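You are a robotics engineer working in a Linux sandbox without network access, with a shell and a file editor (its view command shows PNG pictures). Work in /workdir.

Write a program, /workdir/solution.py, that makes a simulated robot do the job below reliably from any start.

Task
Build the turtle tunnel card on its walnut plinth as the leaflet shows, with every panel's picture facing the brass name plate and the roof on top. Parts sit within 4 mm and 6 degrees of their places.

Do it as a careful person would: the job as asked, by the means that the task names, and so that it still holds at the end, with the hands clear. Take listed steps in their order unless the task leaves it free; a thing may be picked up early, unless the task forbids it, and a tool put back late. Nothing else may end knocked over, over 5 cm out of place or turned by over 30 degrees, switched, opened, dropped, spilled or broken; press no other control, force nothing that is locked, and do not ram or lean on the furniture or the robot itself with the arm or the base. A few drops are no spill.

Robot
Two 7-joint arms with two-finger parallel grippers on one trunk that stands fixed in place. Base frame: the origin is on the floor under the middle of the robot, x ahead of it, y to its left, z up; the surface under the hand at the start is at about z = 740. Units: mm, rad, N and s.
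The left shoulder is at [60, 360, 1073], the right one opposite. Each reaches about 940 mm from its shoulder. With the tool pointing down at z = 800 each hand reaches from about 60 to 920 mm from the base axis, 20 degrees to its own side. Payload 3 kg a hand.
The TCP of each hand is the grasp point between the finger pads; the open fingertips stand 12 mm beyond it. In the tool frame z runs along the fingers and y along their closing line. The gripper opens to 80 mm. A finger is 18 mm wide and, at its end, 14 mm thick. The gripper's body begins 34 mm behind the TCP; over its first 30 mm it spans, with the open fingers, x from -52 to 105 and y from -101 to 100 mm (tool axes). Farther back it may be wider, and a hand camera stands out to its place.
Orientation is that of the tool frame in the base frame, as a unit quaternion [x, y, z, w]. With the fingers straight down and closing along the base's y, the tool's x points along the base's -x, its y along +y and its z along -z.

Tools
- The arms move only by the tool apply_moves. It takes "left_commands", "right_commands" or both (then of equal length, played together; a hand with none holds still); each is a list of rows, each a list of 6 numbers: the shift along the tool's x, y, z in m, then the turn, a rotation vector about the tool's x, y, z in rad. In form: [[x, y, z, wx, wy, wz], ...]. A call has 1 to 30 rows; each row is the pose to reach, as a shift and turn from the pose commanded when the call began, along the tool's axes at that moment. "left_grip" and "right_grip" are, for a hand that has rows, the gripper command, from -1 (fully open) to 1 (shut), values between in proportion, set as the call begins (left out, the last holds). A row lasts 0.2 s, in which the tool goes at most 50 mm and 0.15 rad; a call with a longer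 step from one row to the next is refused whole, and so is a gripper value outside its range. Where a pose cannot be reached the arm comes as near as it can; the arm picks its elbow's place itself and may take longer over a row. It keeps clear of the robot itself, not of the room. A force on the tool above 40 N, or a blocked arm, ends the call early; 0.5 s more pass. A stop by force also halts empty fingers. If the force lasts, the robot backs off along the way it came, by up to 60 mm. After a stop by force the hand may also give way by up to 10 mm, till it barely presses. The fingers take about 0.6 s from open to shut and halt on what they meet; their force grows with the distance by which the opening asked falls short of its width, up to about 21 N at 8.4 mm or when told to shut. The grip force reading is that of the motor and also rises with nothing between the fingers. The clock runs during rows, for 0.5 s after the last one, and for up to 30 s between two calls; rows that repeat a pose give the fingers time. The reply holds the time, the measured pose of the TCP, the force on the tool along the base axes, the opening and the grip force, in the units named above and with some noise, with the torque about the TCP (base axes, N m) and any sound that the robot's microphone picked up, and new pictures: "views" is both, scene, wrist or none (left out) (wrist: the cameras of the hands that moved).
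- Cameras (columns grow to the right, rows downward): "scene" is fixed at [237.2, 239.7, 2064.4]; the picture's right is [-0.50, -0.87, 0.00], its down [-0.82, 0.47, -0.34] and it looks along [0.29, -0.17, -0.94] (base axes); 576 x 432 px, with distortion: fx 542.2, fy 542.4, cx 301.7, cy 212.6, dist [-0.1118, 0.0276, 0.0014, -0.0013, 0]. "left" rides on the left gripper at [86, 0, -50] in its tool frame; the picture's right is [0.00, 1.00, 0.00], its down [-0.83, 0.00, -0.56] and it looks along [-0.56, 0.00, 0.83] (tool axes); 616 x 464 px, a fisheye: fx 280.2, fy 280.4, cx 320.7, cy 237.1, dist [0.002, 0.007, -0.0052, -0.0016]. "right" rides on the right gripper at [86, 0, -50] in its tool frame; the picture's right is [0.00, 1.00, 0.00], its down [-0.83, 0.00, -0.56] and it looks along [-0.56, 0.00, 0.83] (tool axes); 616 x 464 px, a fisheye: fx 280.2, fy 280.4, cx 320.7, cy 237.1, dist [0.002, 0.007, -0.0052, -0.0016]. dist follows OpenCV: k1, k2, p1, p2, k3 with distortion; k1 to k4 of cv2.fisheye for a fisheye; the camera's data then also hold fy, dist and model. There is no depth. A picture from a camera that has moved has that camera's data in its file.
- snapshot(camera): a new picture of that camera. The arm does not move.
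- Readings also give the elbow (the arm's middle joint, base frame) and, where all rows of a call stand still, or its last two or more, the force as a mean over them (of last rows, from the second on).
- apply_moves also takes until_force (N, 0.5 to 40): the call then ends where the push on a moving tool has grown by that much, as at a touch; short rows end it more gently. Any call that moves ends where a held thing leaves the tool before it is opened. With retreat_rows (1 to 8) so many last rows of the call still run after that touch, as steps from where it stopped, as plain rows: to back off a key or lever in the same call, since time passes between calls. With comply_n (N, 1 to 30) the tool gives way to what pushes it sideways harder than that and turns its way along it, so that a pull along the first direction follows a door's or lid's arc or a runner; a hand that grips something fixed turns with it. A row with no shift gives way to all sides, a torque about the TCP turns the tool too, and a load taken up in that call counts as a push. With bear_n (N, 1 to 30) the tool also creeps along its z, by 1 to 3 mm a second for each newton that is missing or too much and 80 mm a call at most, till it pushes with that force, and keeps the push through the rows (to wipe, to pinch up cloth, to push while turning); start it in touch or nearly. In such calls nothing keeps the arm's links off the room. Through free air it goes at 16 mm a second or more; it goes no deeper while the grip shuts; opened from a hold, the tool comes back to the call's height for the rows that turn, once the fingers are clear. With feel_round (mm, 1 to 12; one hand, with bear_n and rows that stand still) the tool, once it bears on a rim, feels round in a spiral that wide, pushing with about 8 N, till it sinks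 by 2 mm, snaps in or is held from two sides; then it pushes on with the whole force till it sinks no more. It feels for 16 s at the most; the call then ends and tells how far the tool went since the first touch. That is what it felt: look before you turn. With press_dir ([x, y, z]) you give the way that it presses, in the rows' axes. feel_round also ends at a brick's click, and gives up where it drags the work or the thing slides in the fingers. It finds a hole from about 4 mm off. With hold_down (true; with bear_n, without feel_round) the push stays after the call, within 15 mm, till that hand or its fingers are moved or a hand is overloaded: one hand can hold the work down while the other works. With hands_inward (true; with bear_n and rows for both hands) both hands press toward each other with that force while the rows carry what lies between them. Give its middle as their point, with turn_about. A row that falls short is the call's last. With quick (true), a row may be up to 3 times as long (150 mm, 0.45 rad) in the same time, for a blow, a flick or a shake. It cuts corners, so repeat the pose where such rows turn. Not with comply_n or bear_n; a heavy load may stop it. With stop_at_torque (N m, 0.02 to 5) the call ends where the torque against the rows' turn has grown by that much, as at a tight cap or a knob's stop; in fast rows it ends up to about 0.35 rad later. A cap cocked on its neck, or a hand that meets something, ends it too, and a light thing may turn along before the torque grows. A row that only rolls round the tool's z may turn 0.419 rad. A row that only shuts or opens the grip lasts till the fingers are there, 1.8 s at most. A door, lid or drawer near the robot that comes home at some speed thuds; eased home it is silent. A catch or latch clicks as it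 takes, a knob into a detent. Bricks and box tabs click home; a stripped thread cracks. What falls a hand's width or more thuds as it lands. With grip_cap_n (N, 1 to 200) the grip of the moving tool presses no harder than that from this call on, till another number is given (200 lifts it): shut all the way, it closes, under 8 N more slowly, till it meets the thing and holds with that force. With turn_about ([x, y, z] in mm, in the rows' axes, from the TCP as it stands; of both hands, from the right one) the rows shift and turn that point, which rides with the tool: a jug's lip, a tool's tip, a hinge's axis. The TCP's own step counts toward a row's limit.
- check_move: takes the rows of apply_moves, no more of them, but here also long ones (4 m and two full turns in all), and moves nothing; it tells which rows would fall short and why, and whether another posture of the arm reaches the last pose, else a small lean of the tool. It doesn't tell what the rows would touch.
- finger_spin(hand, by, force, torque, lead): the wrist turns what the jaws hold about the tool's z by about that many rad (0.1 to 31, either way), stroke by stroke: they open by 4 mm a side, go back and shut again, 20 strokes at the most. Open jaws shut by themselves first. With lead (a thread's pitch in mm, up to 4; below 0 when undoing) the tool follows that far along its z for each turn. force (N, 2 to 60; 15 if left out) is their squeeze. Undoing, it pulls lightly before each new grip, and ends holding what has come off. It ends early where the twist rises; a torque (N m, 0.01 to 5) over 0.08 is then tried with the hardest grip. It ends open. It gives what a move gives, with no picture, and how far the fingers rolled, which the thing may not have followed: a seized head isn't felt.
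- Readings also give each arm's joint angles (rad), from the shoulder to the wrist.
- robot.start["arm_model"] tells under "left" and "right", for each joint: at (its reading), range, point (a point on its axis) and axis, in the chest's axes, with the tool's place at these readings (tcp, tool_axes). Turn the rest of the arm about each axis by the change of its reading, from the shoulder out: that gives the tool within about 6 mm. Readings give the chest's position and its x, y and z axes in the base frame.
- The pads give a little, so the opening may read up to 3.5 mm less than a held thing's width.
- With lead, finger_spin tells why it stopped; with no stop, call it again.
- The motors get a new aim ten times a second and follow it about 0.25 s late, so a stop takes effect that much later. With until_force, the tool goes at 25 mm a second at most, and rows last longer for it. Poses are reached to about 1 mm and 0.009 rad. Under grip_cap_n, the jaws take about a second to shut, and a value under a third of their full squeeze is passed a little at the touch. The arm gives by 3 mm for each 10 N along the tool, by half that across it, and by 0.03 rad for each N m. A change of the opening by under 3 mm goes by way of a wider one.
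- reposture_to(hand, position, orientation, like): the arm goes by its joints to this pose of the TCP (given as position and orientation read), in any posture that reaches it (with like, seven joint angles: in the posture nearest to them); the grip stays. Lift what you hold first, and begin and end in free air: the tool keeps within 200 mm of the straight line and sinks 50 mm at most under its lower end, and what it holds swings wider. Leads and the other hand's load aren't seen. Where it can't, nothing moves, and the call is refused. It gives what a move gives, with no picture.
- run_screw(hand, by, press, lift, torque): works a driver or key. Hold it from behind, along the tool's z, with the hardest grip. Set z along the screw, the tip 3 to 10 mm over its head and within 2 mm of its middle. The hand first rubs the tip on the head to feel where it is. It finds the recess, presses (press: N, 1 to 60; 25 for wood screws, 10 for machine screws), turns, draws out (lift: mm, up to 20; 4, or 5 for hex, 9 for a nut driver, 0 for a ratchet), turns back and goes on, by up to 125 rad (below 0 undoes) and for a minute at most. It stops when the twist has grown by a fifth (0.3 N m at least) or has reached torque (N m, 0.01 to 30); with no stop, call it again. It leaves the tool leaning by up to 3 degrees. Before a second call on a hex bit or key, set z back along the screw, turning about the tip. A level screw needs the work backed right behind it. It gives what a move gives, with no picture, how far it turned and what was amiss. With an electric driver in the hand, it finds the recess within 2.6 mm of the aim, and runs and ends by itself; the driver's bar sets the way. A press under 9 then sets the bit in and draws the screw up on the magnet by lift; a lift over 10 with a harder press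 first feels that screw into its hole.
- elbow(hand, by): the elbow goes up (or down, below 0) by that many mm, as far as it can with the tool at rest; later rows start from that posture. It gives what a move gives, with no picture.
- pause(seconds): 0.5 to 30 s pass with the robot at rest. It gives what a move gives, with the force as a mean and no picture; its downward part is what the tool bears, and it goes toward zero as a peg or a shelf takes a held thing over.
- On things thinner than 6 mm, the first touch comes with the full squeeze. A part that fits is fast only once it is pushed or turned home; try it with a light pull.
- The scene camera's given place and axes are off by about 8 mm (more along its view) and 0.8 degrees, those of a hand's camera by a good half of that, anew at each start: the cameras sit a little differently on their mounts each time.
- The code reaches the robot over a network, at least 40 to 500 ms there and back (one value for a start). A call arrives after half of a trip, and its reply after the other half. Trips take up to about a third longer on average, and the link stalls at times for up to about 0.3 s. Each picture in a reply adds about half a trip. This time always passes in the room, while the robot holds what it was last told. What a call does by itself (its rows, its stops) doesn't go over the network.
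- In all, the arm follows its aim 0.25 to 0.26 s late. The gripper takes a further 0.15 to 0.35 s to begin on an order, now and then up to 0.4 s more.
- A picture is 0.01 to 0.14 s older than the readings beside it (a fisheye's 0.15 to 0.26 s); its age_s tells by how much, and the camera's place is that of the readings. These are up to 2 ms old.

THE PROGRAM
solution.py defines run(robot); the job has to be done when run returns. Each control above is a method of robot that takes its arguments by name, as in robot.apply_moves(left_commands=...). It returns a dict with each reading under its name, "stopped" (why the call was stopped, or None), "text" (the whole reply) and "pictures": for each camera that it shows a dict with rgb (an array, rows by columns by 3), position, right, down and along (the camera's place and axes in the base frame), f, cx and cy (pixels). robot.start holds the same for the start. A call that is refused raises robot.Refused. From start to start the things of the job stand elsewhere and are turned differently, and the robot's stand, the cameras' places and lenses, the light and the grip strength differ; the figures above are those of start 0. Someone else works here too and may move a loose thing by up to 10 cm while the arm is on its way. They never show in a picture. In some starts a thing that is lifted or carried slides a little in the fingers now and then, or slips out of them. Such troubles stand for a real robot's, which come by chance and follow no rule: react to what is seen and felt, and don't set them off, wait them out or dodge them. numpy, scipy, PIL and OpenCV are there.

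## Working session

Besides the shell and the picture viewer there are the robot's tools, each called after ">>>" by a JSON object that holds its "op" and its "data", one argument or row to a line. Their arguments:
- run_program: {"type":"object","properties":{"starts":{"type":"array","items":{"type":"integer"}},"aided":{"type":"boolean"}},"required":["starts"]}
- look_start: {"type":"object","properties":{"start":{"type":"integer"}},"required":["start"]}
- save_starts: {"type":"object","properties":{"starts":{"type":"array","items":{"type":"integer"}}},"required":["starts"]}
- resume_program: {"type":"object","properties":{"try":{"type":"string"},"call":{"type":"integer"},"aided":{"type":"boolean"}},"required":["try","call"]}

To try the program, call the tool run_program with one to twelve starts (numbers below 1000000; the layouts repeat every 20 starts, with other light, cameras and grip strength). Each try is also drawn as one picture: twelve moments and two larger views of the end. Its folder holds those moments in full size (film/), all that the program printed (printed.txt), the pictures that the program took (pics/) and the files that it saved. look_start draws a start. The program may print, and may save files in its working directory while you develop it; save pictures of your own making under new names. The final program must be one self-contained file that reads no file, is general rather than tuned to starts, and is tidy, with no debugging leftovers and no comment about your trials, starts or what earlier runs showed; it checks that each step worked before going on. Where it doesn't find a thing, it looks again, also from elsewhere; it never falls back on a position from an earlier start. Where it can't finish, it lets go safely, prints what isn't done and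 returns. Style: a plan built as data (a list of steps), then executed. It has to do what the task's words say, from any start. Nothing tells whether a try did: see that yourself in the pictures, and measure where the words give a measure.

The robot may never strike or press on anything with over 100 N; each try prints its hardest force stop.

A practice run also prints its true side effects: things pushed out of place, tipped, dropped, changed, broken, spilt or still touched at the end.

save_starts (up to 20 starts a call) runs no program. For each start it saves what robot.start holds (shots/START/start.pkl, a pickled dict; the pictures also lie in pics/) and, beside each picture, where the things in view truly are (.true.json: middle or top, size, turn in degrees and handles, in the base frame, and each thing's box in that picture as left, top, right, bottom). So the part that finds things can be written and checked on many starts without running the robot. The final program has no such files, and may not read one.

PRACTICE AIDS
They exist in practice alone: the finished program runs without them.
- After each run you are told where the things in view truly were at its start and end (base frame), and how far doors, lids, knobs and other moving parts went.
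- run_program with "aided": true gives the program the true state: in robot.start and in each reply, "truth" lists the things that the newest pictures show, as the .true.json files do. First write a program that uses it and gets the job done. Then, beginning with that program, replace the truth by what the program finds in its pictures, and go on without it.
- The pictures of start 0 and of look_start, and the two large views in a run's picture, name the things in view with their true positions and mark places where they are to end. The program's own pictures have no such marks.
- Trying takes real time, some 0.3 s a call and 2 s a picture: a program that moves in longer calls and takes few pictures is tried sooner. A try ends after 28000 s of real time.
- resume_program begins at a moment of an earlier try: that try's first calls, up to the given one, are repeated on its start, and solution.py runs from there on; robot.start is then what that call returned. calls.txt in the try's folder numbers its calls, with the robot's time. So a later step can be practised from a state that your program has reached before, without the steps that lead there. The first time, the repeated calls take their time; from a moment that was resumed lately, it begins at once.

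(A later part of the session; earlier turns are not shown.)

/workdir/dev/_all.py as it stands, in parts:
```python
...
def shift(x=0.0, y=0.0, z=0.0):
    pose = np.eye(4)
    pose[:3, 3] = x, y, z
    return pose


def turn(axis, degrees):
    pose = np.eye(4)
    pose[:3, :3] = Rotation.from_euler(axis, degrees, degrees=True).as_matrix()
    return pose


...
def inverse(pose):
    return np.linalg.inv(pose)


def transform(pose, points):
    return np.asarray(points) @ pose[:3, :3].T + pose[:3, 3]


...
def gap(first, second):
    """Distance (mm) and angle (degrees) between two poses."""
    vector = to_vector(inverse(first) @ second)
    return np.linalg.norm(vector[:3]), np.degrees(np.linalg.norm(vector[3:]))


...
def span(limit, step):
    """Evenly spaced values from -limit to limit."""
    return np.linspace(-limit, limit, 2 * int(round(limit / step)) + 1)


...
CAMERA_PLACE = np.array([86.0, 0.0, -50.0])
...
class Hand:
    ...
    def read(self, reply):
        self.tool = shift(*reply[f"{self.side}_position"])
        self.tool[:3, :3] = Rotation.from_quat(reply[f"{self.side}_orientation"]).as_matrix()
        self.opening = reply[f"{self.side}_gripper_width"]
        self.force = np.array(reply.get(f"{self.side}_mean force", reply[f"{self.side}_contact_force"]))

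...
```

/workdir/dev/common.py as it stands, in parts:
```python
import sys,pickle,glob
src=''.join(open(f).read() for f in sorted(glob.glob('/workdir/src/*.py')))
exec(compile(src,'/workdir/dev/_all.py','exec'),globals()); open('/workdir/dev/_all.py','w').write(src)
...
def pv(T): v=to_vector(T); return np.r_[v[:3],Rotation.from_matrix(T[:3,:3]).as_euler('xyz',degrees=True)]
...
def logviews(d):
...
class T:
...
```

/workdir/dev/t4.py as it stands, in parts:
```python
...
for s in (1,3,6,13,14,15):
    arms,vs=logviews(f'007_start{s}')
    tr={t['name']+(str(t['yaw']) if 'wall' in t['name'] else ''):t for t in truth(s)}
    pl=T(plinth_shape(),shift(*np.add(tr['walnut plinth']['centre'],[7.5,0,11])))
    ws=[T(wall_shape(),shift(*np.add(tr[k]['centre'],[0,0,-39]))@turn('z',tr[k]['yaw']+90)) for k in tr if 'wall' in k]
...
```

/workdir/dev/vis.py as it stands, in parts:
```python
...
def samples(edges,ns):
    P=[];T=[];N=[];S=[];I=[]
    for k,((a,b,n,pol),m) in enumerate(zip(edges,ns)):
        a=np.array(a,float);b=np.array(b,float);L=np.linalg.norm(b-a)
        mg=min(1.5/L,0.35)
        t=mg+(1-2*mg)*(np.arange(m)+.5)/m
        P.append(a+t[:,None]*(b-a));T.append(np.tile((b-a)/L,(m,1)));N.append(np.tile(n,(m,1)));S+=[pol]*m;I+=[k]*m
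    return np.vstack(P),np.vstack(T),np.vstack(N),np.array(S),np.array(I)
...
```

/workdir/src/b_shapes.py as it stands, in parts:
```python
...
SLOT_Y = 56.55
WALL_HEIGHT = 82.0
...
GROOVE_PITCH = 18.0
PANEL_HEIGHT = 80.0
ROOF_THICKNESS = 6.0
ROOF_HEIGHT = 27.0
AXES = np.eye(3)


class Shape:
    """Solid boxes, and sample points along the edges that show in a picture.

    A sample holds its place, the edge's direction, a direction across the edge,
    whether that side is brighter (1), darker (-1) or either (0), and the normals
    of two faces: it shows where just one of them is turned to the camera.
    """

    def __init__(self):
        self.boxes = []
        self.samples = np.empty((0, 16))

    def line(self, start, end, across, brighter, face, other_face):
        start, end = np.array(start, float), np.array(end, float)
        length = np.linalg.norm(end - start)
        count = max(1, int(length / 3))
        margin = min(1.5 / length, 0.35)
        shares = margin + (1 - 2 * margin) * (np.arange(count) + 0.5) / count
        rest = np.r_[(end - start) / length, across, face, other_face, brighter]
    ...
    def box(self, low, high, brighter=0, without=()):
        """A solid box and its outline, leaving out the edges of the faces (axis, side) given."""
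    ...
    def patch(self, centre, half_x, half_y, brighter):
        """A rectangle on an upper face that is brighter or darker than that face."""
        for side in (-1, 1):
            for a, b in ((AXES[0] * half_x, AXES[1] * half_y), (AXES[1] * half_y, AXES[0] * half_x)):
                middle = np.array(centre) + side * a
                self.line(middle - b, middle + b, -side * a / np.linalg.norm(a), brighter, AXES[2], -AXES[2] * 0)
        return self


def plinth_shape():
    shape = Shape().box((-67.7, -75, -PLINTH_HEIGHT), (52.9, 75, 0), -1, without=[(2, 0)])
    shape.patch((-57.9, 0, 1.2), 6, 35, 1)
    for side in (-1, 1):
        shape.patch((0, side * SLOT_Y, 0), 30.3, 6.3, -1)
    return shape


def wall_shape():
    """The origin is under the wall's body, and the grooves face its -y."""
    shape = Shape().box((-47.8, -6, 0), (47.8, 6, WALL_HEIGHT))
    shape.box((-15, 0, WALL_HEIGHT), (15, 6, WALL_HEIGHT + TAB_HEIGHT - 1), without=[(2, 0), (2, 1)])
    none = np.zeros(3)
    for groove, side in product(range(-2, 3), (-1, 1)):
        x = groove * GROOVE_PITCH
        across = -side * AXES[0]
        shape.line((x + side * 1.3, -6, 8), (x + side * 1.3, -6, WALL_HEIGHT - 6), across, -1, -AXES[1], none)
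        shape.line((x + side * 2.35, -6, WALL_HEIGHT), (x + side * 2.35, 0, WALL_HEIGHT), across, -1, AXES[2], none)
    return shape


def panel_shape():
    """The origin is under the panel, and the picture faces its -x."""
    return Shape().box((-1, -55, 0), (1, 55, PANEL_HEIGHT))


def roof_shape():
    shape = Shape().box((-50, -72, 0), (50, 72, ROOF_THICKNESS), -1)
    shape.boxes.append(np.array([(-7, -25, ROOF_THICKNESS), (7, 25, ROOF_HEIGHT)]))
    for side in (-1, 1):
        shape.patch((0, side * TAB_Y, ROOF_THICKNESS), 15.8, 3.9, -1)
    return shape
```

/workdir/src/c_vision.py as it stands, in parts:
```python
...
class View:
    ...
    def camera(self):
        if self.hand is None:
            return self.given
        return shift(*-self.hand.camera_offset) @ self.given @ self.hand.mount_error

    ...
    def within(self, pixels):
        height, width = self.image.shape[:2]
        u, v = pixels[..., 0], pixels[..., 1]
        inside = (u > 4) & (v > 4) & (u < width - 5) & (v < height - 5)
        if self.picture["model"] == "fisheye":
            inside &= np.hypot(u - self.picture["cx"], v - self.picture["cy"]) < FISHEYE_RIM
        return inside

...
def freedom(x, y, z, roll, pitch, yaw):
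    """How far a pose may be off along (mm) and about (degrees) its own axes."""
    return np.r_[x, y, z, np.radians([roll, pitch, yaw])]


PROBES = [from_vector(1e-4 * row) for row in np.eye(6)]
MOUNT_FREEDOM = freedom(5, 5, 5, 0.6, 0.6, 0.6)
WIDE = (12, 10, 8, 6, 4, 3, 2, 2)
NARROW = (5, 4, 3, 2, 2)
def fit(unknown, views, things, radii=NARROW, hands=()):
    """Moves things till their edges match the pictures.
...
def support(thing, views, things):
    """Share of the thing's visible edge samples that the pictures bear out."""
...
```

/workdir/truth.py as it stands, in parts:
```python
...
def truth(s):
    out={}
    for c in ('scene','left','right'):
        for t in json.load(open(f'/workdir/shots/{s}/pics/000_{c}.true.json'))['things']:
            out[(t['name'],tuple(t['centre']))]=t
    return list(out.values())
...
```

View /tmp/m.png

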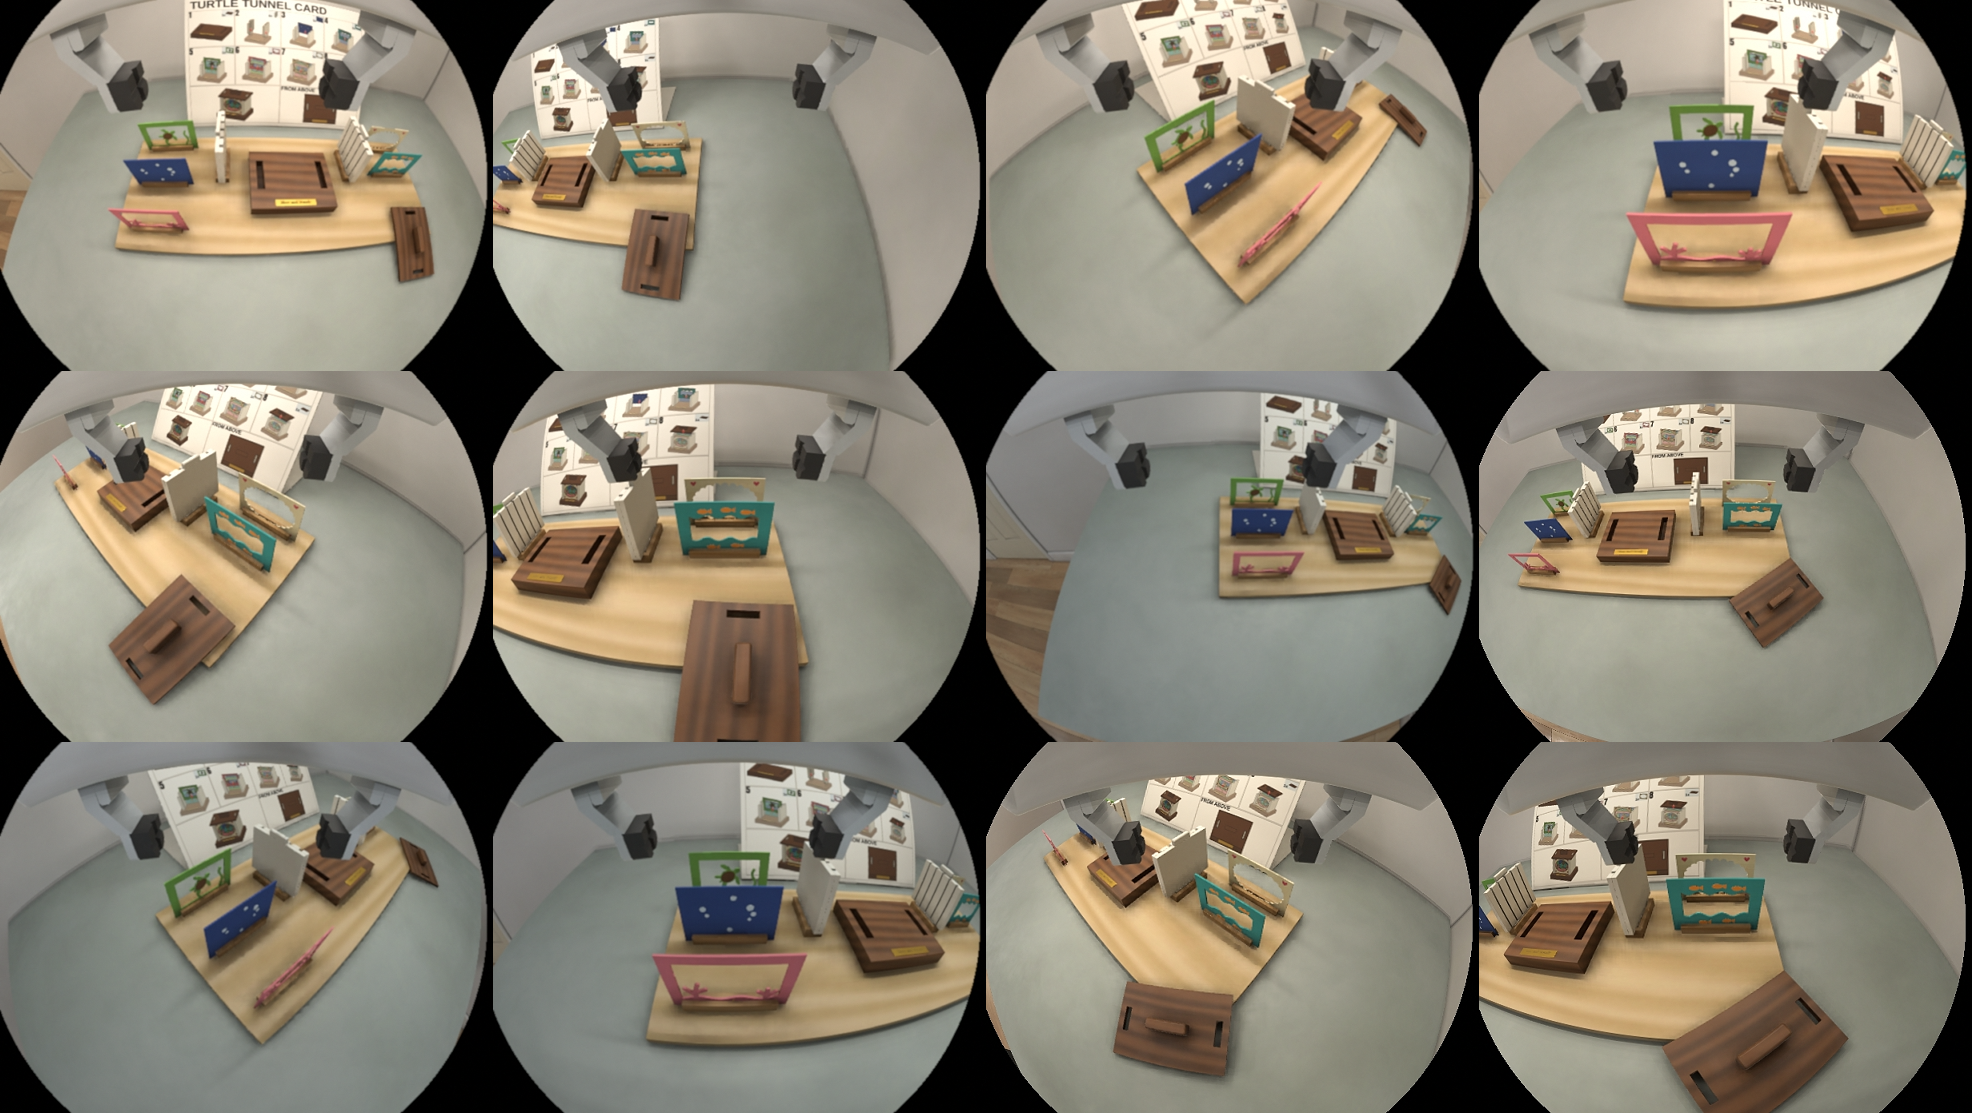

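```bash
cd /workdir/src; python3 - <<'E'
s=open('b_shapes.py').read()
s=s.replace("""    of two faces: it shows where just one of them is turned to the camera.
""","""    of two faces: it shows where just one of them is turned to the camera.
    A pair is two points, one on the part's own colour and one just off it.
""")
s=s.replace("""        self.samples = np.empty((0, 16))
""","""        self.samples = np.empty((0, 16))
        self.pairs = np.empty((0, 2, 3))

    def pair(self, on, off):
        \"\"\"Adds a pair and its mirror image in y.\"\"\"
        pair = np.array([on, off], float)
        self.pairs = np.concatenate([self.pairs, [pair, pair * (1, -1, 1)]])
""")
s=s.replace("AXES[2], -AXES[2] * 0)","AXES[2], NO_FACE)").replace("AXES = np.eye(3)\n","AXES = np.eye(3)\nNO_FACE = np.zeros(3)\n")
s=s.replace("    none = np.zeros(3)\n","").replace(", none)",", NO_FACE)")
s=s.replace("""        shape.patch((0, side * SLOT_Y, 0), 30.3, 6.3, -1)
""","""        shape.patch((0, side * SLOT_Y, 0), 30.3, 6.3, -1)
    for x in (-22, 0, 22):
        shape.pair((x, SLOT_Y - 12, 0), (x, SLOT_Y, 0))
        shape.pair((x, SLOT_Y + 12, 0), (x, SLOT_Y, 0))
        shape.pair((2 * x - 8, 69, 0), (2 * x - 8, 85, 0))
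        shape.pair((46, 35 + x, 0), (61, 35 + x, 0))
    for y in (6, 17, 28):
        shape.pair((-45, y, 0), (-58, y, 0))
    shape.pair((-58, 44, 0), (-58, 29, 0))
    for end in (-1, 1):
        shape.pair((end * 37, SLOT_Y, 0), (end * 24, SLOT_Y, 0))
""")
s=s.replace("""across, -1, AXES[2], NO_FACE)
    return shape""","""across, -1, AXES[2], NO_FACE)
    pairs = [((x + 5, -6, z), (x, -6, z)) for x in GROOVE_PITCH * np.arange(-2, 3) for z in (25, 65)]
    pairs += [((x, y, WALL_HEIGHT), (x, 3.3 * y, WALL_HEIGHT)) for x in (-43, -27, 27, 43) for y in (-3, 3)]
    pairs += [((end * 44, y, z), (end * 52, y, z)) for end in (-1, 1) for y, z in ((3, 82), (-6, 50), (-6, 20))]
    shape.pairs = np.array(pairs, float)
    return shape""")
s=s.replace("""    return Shape().box((-1, -55, 0), (1, 55, PANEL_HEIGHT))
""","""    shape = Shape().box((-1, -55, 0), (1, 55, PANEL_HEIGHT))
    behind_holder = (shape.samples[:, 2] == 0) & (np.abs(shape.samples[:, 1]) < 44)
    shape.samples = shape.samples[~behind_holder]
    for z in range(10, 76, 9):
        shape.pair((-1, 51.5, z), (0, 59, z))
    for y in range(7, 52, 11):
        shape.pair((-1, y, 77), (0, y, 86))
    shape.pair((-1, 49, 5), (-1, 49, -6))
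    return shape
""")
s=s.replace("""15.8, 3.9, -1)
""","""15.8, 3.9, -1)
        for y in (10, 35, 60):
            shape.pair((side * 43, y, ROOF_THICKNESS), (side * 58, y, 0))
        for x in (14, 40):
            shape.pair((side * x, 67, ROOF_THICKNESS), (side * x, 80, 0))
""")
open('b_shapes.py','w').write(s)
s=open('c_vision.py').read()
s=s.replace("MOUNT_FREEDOM = freedom(5, 5, 5, 0.6, 0.6, 0.6)","MOUNT_FREEDOM = freedom(5, 5, 8, 0.8, 0.8, 0.8)")
open('c_vision.py','w').write(s)
E
cat > d_search.py <<'E'

def likeness(tones, colour):
    """How like the colour the tones (logarithms of red, green and blue) are, from 0 to 1."""
    difference = tones - np.log(np.array(colour, np.float32))
    brightness = difference.mean(axis=-1)
    tint = ((difference - brightness[..., None]) ** 2).sum(axis=-1)
    return np.exp(-0.5 * (tint / 0.2 ** 2 + (brightness / 0.5) ** 2))


def resemblance(thing, views, poses, pairs):
    """For each pose, how well the thing's colour ends in the pictures where the pairs say that it does."""
    points = pairs.reshape(-1, 3).astype(np.float32)
    total = np.zeros(len(poses))
    for view in views:
        tones = np.log(cv2.GaussianBlur(view.image, (0, 0), 0.7) + 4)
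        alike = likeness(tones, thing.colour).ravel()
        tones = tones.reshape(-1, 3)
        for first in range(0, len(poses), 20000):
            relative = (inverse(view.camera) @ poses[first:first + 20000]).astype(np.float32)
            pixels = view.pixels(points @ relative[:, :3, :3].transpose(0, 2, 1) + relative[:, None, :3, 3])
            inside = view.within(pixels)
            index = np.where(inside, np.rint(pixels) @ np.float32([1, view.image.shape[1]]), 0).astype(int)
            on, off = index[:, 0::2], index[:, 1::2]
            contrast = np.minimum(np.abs(tones[on] - tones[off]) @ np.float32([1.2, 1.2, 1.2]), 1)
            total[first:first + 20000] += (alike[on] * contrast * (inside[:, 0::2] & inside[:, 1::2])).mean(axis=1)
    return total / len(views)


def spread_poses(centre, reach_x, reach_y, step, orientations):
    """Every orientation at every point of a level grid about the centre."""
    x, y = np.meshgrid(span(reach_x, step), span(reach_y, step))
    poses = np.repeat((centre @ np.array(orientations))[:, None], x.size, axis=1)
    poses[:, :, :3, 3] += np.outer(x, centre[:3, 0]) + np.outer(y, centre[:3, 1])
    return poses.reshape(-1, 4, 4)


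def likeliest(thing, views, poses, count):
    """The few distinct poses that resemble the pictures most, each with its resemblance."""
    pairs = thing.shape.pairs
    for stride, keep in ((7, 30000), (3, 3000)):
        if len(poses) > keep:
            poses = poses[np.argsort(-resemblance(thing, views, poses, pairs[::stride]))[:keep]]
    merits = resemblance(thing, views, poses, pairs)
    chosen = []
    for index in np.argsort(-merits)[:500]:
        if all(np.any(np.greater(gap(poses[index], pose), (8, 12))) for pose, _ in chosen):
            chosen.append((poses[index], merits[index]))
            if len(chosen) == count:
                break
    return chosen


def settle(thing, guesses, loose, views, things, radii=WIDE):
    """Fits the thing from each guess and keeps the best. Returns how well the pictures bear that out."""
    results = []
    for guess in guesses:
        thing.pose = guess
        fit({thing: loose}, views, things, radii)
        backing = support(thing, views, things)
        results.append((backing * np.sqrt(resemblance(thing, views, thing.pose[None], thing.shape.pairs)[0] + 0.01),
                        backing, thing.pose))
    _, backing, thing.pose = max(results, key=lambda result: result[0])
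    return backing

E
cd ../dev; cat > t5.py <<'E'
from common import *
import time
sys.path.insert(0,'/workdir'); from truth import truth
COL=dict(blue=(46,61,99),crea=(154,142,110),gree=(83,117,54),pink=(159,92,94),teal=(54,112,105))
def C(shape,col,name=''):
    t=T(shape,None,name); t.colour=col; return t
for s in map(int,sys.argv[1:]):
    arms,vs=logviews(f'007_start{s}')
    tr={t['name']+(str(t['yaw']) if 'wall' in t['name'] else ''):t for t in truth(s)}
    pl=C(plinth_shape(),(118,84,66))
    t0=time.time()
    for v in vs[1:3]:
        poses=spread_poses(shift(660,0,774),240,400,5,[turn('z',a) for a in span(45,5)])
        ch=likeliest(pl,[v],poses,3)
        b=settle(pl,[c for c,_ in ch],freedom(10,10,10,.1,.1,5),[v],[pl])
        print(s,v.hand.side,[round(m,2) for _,m in ch],pv(pl.pose)[[0,1,2,5]]-np.r_[np.add(tr['walnut plinth']['centre'],[7.5,0,11]),0],round(b,2),round(time.time()-t0,1))
    cal=vs[3:7]+vs[9:13]
    for h in arms.hands: h.camera_offset=np.mean([v.given[:3,3]-transform(v.tool,CAMERA_PLACE) for v in vs if v.hand is h],0)
    fit({pl:freedom(10,10,10,.01,.01,5)},cal,[pl],(24,20,16,14)+WIDE,arms.hands)
    fit({pl:freedom(10,10,10,.01,.01,5)},vs[1:],[pl],NARROW,arms.hands)
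    print('  plinth',pv(pl.pose),np.array([support(pl,[v],[pl]) for v in vs[1:]]))
    al=[pl]
    sv=[vs[i] for i in (1,2,7,8,13,14)]
    for sg in (1,-1):
        t0=time.time()
        w=C(wall_shape(),(175,163,140)); al.append(w)
        poses=spread_poses(pl.pose@shift(0,sg*200,-8),130,130,2.5,[turn('z',0),turn('z',180)])
        vv=[vs[i] for i in (1,2,3,4,9,10)]
        ch=likeliest(w,vv,poses,3); b=settle(w,[c for c,_ in ch],freedom(4,4,2,1,1,4),vv,al)
        print('  wall',[round(m,2) for _,m in ch],pv(inverse(pl.pose)@w.pose),round(b,2),round(time.time()-t0,1))
    for k in ('blue','teal','gree','pink','crea'):
        t0=time.time()
        p=C(panel_shape(),COL[k]); 
        poses=spread_poses(pl.pose@shift(0,0,-23),150,330,3,[turn('y',a) for a in (-4,0,4)])
        for o in al[1:]:
            poses=poses[np.linalg.norm((poses[:,:2,3]-o.pose[:2,3])/(25,55),axis=1)>1]
        al.append(p)
        ch=likeliest(p,sv,poses,3); b=settle(p,[c for c,_ in ch],freedom(4,4,.5,.2,3,3),sv,al)
        print('  ',k,[round(m,2) for _,m in ch],pv(inverse(pl.pose)@p.pose),round(b,2),round(time.time()-t0,1))
    t0=time.time()
    r=C(roof_shape(),(118,84,66))
    poses=spread_poses(pl.pose@shift(-80,0,-27),220,450,6,[turn('z',a) for a in range(0,180,6)])
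    poses=poses[np.linalg.norm(poses[:,:2,3]-pl.pose[:2,3],axis=1)>100]; al.append(r)
    ch=likeliest(r,sv,poses,3); b=settle(r,[c for c,_ in ch],freedom(6,6,5,6,6,5),sv,al)
    t=tr['walnut roof']
    print('   roof',[round(m,2) for _,m in ch],pv(r.pose@shift(z=13.5)),t['centre'],(t['yaw']+90)%180,t['tilt'],round(b,2),round(time.time()-t0,1))
E
python3 t5.py 1 3 6 > /tmp/a.txt & python3 t5.py 13 14 15 > /tmp/b.txt; wait; cat /tmp/a.txt /tmp/b.txt | sed 's/np.float64//g'
```

```text
1 left [(0.88), (0.7), (0.66)] [-1.36 -4.89 -4.61  0.36] 0.99 2.7
1 right [(0.89), (0.68), (0.64)] [ 2.83  4.98  1.78 -0.01] 0.92 5.1
  plinth [637.12  79.87 773.94   0.     0.     0.03] [0.99 0.93 0.9  0.99 0.79 0.97 0.81 0.91 0.91 1.   0.76 0.97 0.75 0.89]
  wall [(0.54), (0.53), (0.47)] [ 35.32 124.14  -7.44   0.23  -0.27   0.02] 0.88 3.9
  wall [(0.53), (0.51), (0.48)] [  34.67 -123.86   -7.23    0.17   -0.03  179.86] 0.88 4.8
   blue [(0.38), (0.3), (0.24)] [ -4.27 231.79 -24.32  -0.07  -4.07   0.04] 0.97 5.7
   teal [(0.41), (0.33), (0.22)] [  16.46 -231.86  -23.95   -0.06   -5.09   -0.04] 0.87 4.3
   gree [(0.43), (0.37), (0.25)] [ 86.   231.8  -24.57  -0.07  -4.46   0.29] 0.98 4.1
   pink [(0.31), (0.25), (0.18)] [-93.98 231.85 -23.91   0.23  -5.68   0.18] 0.79 3.9
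   crea [(0.44), (0.43), (0.41)] [  85.61 -232.4   -24.91    0.14   -5.34    0.02] 0.91 4.5
   roof [(0.6), (0.5), (0.49)] [458.32 -32.23 760.3   -4.63  -1.56  71.84] [458.0, -32.0, 761.0] 72.0 5 0.9 9.7
3 left [(0.82), (0.58), (0.58)] [-4.38 -0.94  7.79  0.24] 1.0 2.1
3 right [(0.78), (0.72), (0.62)] [ 5.31  8.2  -1.35 -0.  ] 0.91 4.1
  plinth [686.55 129.43 773.36   0.     0.02  -0.  ] [1.   0.91 0.91 0.93 0.82 0.97 0.8  0.9  0.96 0.98 1.   0.97 0.8  0.9 ]
  wall [(0.57), (0.53), (0.52)] [ 35.56 124.3   -8.     0.    -0.2   -0.04] 0.86 3.1
  wall [(0.47), (0.45), (0.44)] [  34.99 -123.46   -7.57   -0.13    0.1  -179.9 ] 0.85 3.2
   blue [(0.31), (0.27), (0.21)] [ -4.14 231.87 -24.43  -0.02  -3.92  -0.02] 0.97 4.1
   teal [(0.4), (0.32), (0.22)] [  15.97 -232.    -24.84   -0.     -3.84    0.07] 0.96 4.4
   gree [(0.39), (0.33), (0.26)] [ 85.84 231.59 -24.38  -0.27  -4.33   0.24] 0.98 3.8
   pink [(0.32), (0.24), (0.21)] [-93.93 231.72 -24.13   0.28  -5.49   0.2 ] 0.85 4.0
   crea [(0.41), (0.4), (0.38)] [  84.88 -232.36  -23.45   -0.06   -2.78    0.44] 0.89 4.3
   roof [(0.56), (0.54), (0.47)] [ 541.02 -117.82  762.03   -7.71   -0.71   86.36] [541.0, -117.0, 763.0] 86.0 8 0.89 8.1
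6 left [(0.86), (0.78), (0.62)] [-2.62  0.96 -1.78  0.18] 1.0 2.4
6 right [(0.74), (0.61), (0.57)] [  7.47  -5.26 -12.33  -0.04] 0.98 4.3
  plinth [637.48  30.65 774.15  -0.07  -0.05   0.13] [1.   0.98 0.9  1.   0.78 0.96 0.78 0.86 0.92 0.99 0.77 0.96 0.8  0.9 ]
  wall [(0.55), (0.52), (0.52)] [ 35.01 123.91  -6.94   0.19  -0.18  -0.09] 0.89 3.4
  wall [(0.52), (0.51), (0.5)] [  34.85 -123.7    -7.62   -0.16    0.14 -179.92] 0.89 3.3
   blue [(0.41), (0.33), (0.28)] [ -3.9  231.32 -23.81  -0.03  -4.11  -0.31] 0.99 4.8
   teal [(0.4), (0.29), (0.21)] [  15.52 -232.2   -24.13    0.07   -5.11   -0.42] 0.91 4.0
   gree [(0.46), (0.39), (0.29)] [ 86.3  231.21 -23.43  -0.02  -5.08  -0.05] 0.99 4.2
   pink [(0.35), (0.26), (0.2)] [-93.88 231.91 -24.05   0.07  -5.43   0.23] 0.85 4.5
   crea [(0.42), (0.41), (0.4)] [  84.36 -232.41  -23.56    0.03   -2.43   -0.04] 0.9 4.6
   roof [(0.59), (0.55), (0.53)] [ 514.63 -169.72  764.21   -0.04   -0.36   49.13] [514.0, -170.0, 764.0] 49.0 0 0.87 7.7
13 left [(0.85), (0.76), (0.63)] [-1.64 -2.54  3.97  0.15] 1.0 3.0
13 right [(0.83), (0.62), (0.61)] [-3.09 -2.72 -7.48  0.18] 0.85 5.0
  plinth [637.51 129.88 773.86  -0.01   0.02   0.01] [1.   0.87 0.93 0.99 0.83 0.98 0.81 0.9  0.91 1.   0.83 0.96 0.78 0.9 ]
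  wall [(0.53), (0.52), (0.46)] [ 35.   123.99  -7.59   0.02  -0.15   0.17] 0.83 4.6
  wall [(0.55), (0.54), (0.5)] [  34.62 -123.51   -7.37    0.07    0.12  179.82] 0.91 4.4
   blue [(0.37), (0.31), (0.21)] [ -4.84 231.75 -23.82   0.    -3.92   0.1 ] 0.96 5.4
   teal [(0.45), (0.37), (0.23)] [  16.03 -232.08  -23.81    0.19   -5.31   -0.37] 0.93 4.0
   gree [(0.43), (0.37), (0.25)] [ 85.36 231.81 -24.56  -0.04  -4.26   0.31] 0.96 4.1
   pink [(0.31), (0.22), (0.21)] [-93.93 231.59 -23.6    0.13  -5.88   0.45] 0.82 4.3
   crea [(0.42), (0.41), (0.4)] [  84.99 -232.32  -23.57    0.05   -2.72    0.06] 0.9 3.9
   roof [(0.6), (0.53), (0.48)] [464.7   61.11 760.42  -2.84  -4.32  30.87] [464.0, 61.0, 761.0] 31.0 5 0.85 9.0
14 left [(0.8), (0.7), (0.65)] [  7.67  -4.78 -11.1   -0.01] 1.0 1.8
14 right [(0.82), (0.75), (0.62)] [-4.86  7.79  3.75 -0.18] 1.0 3.7
  plinth [687.35 -19.85 774.33   0.02   0.     0.01] [1.   1.   0.92 1.   0.82 0.97 0.82 0.91 0.92 1.   0.8  0.96 0.81 0.87]
  wall [(0.54), (0.53), (0.46)] [ 35.11 124.14  -7.37   0.01  -0.05   0.  ] 0.91 3.8
  wall [(0.49), (0.49), (0.48)] [  34.74 -123.77   -7.27    0.2     0.11  179.92] 0.91 3.3
   blue [(0.46), (0.37), (0.3)] [ -4.58 231.88 -24.16  -0.04  -3.77   0.04] 0.97 4.1
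   teal [(0.46), (0.38), (0.22)] [  16.48 -231.85  -24.08   -0.01   -5.28   -0.02] 0.98 4.2
   gree [(0.43), (0.38), (0.29)] [ 86.08 231.68 -24.41  -0.19  -4.53   0.01] 0.98 4.1
   pink [(0.39), (0.31), (0.25)] [-94.14 231.9  -25.57   0.02  -4.54   0.22] 0.81 4.1
   crea [(0.43), (0.38), (0.38)] [  86.48 -232.22  -23.98    0.17   -6.14    0.1 ] 0.95 3.9
   roof [(0.58), (0.52), (0.51)] [ 564.53 -212.76  764.49   -0.12   -0.11   68.84] [564.0, -213.0, 764.0] 69.0 0 0.88 9.0
15 left [(0.92), (0.76), (0.66)] [ 3.26 -6.92 -4.77  0.28] 1.0 1.7
15 right [(0.79), (0.57), (0.57)] [  4.65   1.47 -13.56  -0.04] 1.0 4.1
  plinth [737.   -69.48 774.83   0.01   0.09   0.05] [0.99 1.   0.91 0.98 1.   0.99 0.81 0.9  0.95 0.99 0.88 0.96 0.81 0.9 ]
  wall [(0.54), (0.51), (0.48)] [ 35.08 123.86  -7.53   0.16  -0.25  -0.1 ] 0.92 4.2
  wall [(0.54), (0.53), (0.47)] [  34.25 -123.68   -7.38    0.04   -0.1   179.71] 0.88 3.6
   blue [(0.47), (0.36), (0.32)] [ -4.36 231.74 -24.34  -0.02  -3.87  -0.04] 0.97 4.2
   teal [(0.42), (0.33), (0.21)] [  15.6  -232.19  -24.4    -0.04   -4.65   -0.12] 0.96 4.0
   gree [(0.49), (0.41), (0.34)] [ 85.88 231.54 -24.47   0.    -4.28   0.42] 0.99 4.2
   pink [(0.43), (0.36), (0.29)] [-93.85 231.77 -24.66   0.13  -5.35   0.4 ] 0.91 4.8
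   crea [(0.39), (0.38), (0.36)] [  85.58 -232.34  -24.27    0.22   -5.51   -0.11] 0.93 3.8
   roof [(0.54), (0.52), (0.47)] [ 589.75 -341.64  763.76   -3.52   -5.69   33.75] [590.0, -342.0, 763.0] 33.0 7 0.82 7.3
```

```bash
cd /workdir && ls . src dev runs | head -80 && cat src/a_geometry.py src/b_shapes.py
```

```text
.:
dev
pics
runs
shots
solution.py
src
start0
truth.py

dev:
_all.py
base.py
common.py
ex1.py
ex2.py
ex3.py
ex4.py
fit1.py
fit2.py
mont.py
rec.py
t1.py
t2.py
t3.py
t4.py
t5.py
vis.py

runs:
002_start1
003_start0
004_start0
005_start0
006_start0
007_start1
007_start13
007_start14
007_start15
007_start3
007_start6

src:
a_geometry.py
b_shapes.py
c_vision.py
d_search.py
e_motion.py
"""Builds the turtle tunnel card: two walls, five picture panels and the roof.

Poses are 4x4 matrices in the base frame, lengths are mm. In the frame of every
part x points to the back of the finished card, y to its left and z up.
"""
from dataclasses import dataclass, field
from itertools import product

import cv2
import numpy as np
from scipy.spatial.transform import Rotation


# ------------------------------------------------------------------ geometry

def shift(x=0.0, y=0.0, z=0.0):
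    pose = np.eye(4)
    pose[:3, 3] = x, y, z
    return pose


def turn(axis, degrees):
    pose = np.eye(4)
    pose[:3, :3] = Rotation.from_euler(axis, degrees, degrees=True).as_matrix()
    return pose


def from_vector(vector):
    """Pose from a shift (mm) and a rotation vector (rad)."""
    pose = shift(*vector[:3])
    pose[:3, :3] = Rotation.from_rotvec(vector[3:]).as_matrix()
    return pose


def to_vector(pose):
    return np.r_[pose[:3, 3], Rotation.from_matrix(pose[:3, :3]).as_rotvec()]


def inverse(pose):
    return np.linalg.inv(pose)


def transform(pose, points):
    return np.asarray(points) @ pose[:3, :3].T + pose[:3, 3]


def between(start, end, share):
    return start @ from_vector(share * to_vector(inverse(start) @ end))


def gap(first, second):
    """Distance (mm) and angle (degrees) between two poses."""
    vector = to_vector(inverse(first) @ second)
    return np.linalg.norm(vector[:3]), np.degrees(np.linalg.norm(vector[3:]))


def heading(pose):
    return np.degrees(np.arctan2(pose[1, 0], pose[0, 0]))


def at_height(pose, z):
    return shift(z=z - pose[2, 3]) @ pose


def span(limit, step):
    """Evenly spaced values from -limit to limit."""
    return np.linspace(-limit, limit, 2 * int(round(limit / step)) + 1)


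def crosses_box(origin, points, low, high):
    """Tells for each point whether the line from origin to it runs through the box."""
    direction = points - origin
    direction = np.where(np.abs(direction) < 1e-9, 1e-9, direction)
    first, second = (low - origin) / direction, (high - origin) / direction
    enter = np.minimum(first, second).max(axis=1)
    leave = np.maximum(first, second).min(axis=1)
    return (enter < leave) & (enter < 1) & (leave > 0)


# ------------------------------------------------------------------ the parts of the kit

TABLE_Z = 740.0
BOARD_THICKNESS = 11.0
PLINTH_HEIGHT = 23.0
SLOT_Y = 56.55
WALL_HEIGHT = 82.0
TAB_HEIGHT = 11.0
TAB_Y = SLOT_Y + 3.0
TENON_DEPTH = 15.0
GROOVE_PITCH = 18.0
PANEL_HEIGHT = 80.0
ROOF_THICKNESS = 6.0
ROOF_HEIGHT = 27.0
AXES = np.eye(3)
NO_FACE = np.zeros(3)


class Shape:
    """Solid boxes, and sample points along the edges that show in a picture.

    A sample holds its place, the edge's direction, a direction across the edge,
    whether that side is brighter (1), darker (-1) or either (0), and the normals
    of two faces: it shows where just one of them is turned to the camera.
    A pair is two points, one on the part's own colour and one just off it.
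    """

    def __init__(self):
        self.boxes = []
        self.samples = np.empty((0, 16))
        self.pairs = np.empty((0, 2, 3))

    def pair(self, on, off):
        """Adds a pair and its mirror image in y."""
        pair = np.array([on, off], float)
        self.pairs = np.concatenate([self.pairs, [pair, pair * (1, -1, 1)]])

    def line(self, start, end, across, brighter, face, other_face):
        start, end = np.array(start, float), np.array(end, float)
        length = np.linalg.norm(end - start)
        count = max(1, int(length / 3))
        margin = min(1.5 / length, 0.35)
        shares = margin + (1 - 2 * margin) * (np.arange(count) + 0.5) / count
        rest = np.r_[(end - start) / length, across, face, other_face, brighter]
        rows = np.c_[start + np.outer(shares, end - start), np.tile(rest, (count, 1))]
        self.samples = np.vstack([self.samples, rows])
        return self

    def box(self, low, high, brighter=0, without=()):
        """A solid box and its outline, leaving out the edges of the faces (axis, side) given."""
        corners = np.array([low, high], float)
        self.boxes.append(corners)
        for along, i, j in product(range(3), (0, 1), (0, 1)):
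            u, v = (along + 1) % 3, (along + 2) % 3
            if (u, i) in without or (v, j) in without:
                continue
            ends = corners.copy()
            ends[:, u], ends[:, v] = corners[i, u], corners[j, v]
            faces = AXES[u] * (2 * i - 1), AXES[v] * (2 * j - 1)
            self.line(*ends, -faces[0] - faces[1], brighter, *faces)
        return self

    def patch(self, centre, half_x, half_y, brighter):
        """A rectangle on an upper face that is brighter or darker than that face."""
        for side in (-1, 1):
            for a, b in ((AXES[0] * half_x, AXES[1] * half_y), (AXES[1] * half_y, AXES[0] * half_x)):
                middle = np.array(centre) + side * a
                self.line(middle - b, middle + b, -side * a / np.linalg.norm(a), brighter, AXES[2], NO_FACE)
        return self


def plinth_shape():
    shape = Shape().box((-67.7, -75, -PLINTH_HEIGHT), (52.9, 75, 0), -1, without=[(2, 0)])
    shape.patch((-57.9, 0, 1.2), 6, 35, 1)
    for side in (-1, 1):
        shape.patch((0, side * SLOT_Y, 0), 30.3, 6.3, -1)
    for x in (-22, 0, 22):
        shape.pair((x, SLOT_Y - 12, 0), (x, SLOT_Y, 0))
        shape.pair((x, SLOT_Y + 12, 0), (x, SLOT_Y, 0))
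        shape.pair((2 * x - 8, 69, 0), (2 * x - 8, 85, 0))
        shape.pair((46, 35 + x, 0), (61, 35 + x, 0))
    for y in (6, 17, 28):
        shape.pair((-45, y, 0), (-58, y, 0))
    shape.pair((-58, 44, 0), (-58, 29, 0))
    for end in (-1, 1):
        shape.pair((end * 37, SLOT_Y, 0), (end * 24, SLOT_Y, 0))
    return shape


def wall_shape():
    """The origin is under the wall's body, and the grooves face its -y."""
    shape = Shape().box((-47.8, -6, 0), (47.8, 6, WALL_HEIGHT))
    shape.box((-15, 0, WALL_HEIGHT), (15, 6, WALL_HEIGHT + TAB_HEIGHT - 1), without=[(2, 0), (2, 1)])
    for groove, side in product(range(-2, 3), (-1, 1)):
        x = groove * GROOVE_PITCH
        across = -side * AXES[0]
        shape.line((x + side * 1.3, -6, 8), (x + side * 1.3, -6, WALL_HEIGHT - 6), across, -1, -AXES[1], NO_FACE)
        shape.line((x + side * 2.35, -6, WALL_HEIGHT), (x + side * 2.35, 0, WALL_HEIGHT), across, -1, AXES[2], NO_FACE)
    pairs = [((x + 5, -6, z), (x, -6, z)) for x in GROOVE_PITCH * np.arange(-2, 3) for z in (25, 65)]
    pairs += [((x, y, WALL_HEIGHT), (x, 3.3 * y, WALL_HEIGHT)) for x in (-43, -27, 27, 43) for y in (-3, 3)]
    pairs += [((end * 44, y, z), (end * 52, y, z)) for end in (-1, 1) for y, z in ((3, 82), (-6, 50), (-6, 20))]
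    shape.pairs = np.array(pairs, float)
    return shape


def panel_shape():
    """The origin is under the panel, and the picture faces its -x."""
    shape = Shape().box((-1, -55, 0), (1, 55, PANEL_HEIGHT))
    behind_holder = (shape.samples[:, 2] == 0) & (np.abs(shape.samples[:, 1]) < 44)
    shape.samples = shape.samples[~behind_holder]
    for z in range(10, 76, 9):
        shape.pair((-1, 51.5, z), (0, 59, z))
    for y in range(7, 52, 11):
        shape.pair((-1, y, 77), (0, y, 86))
    shape.pair((-1, 49, 5), (-1, 49, -6))
    return shape


def roof_shape():
    shape = Shape().box((-50, -72, 0), (50, 72, ROOF_THICKNESS), -1)
    shape.boxes.append(np.array([(-7, -25, ROOF_THICKNESS), (7, 25, ROOF_HEIGHT)]))
    for side in (-1, 1):
        shape.patch((0, side * TAB_Y, ROOF_THICKNESS), 15.8, 3.9, -1)
        for y in (10, 35, 60):
            shape.pair((side * 43, y, ROOF_THICKNESS), (side * 58, y, 0))
        for x in (14, 40):
            shape.pair((side * x, 67, ROOF_THICKNESS), (side * x, 80, 0))
    return shape
```

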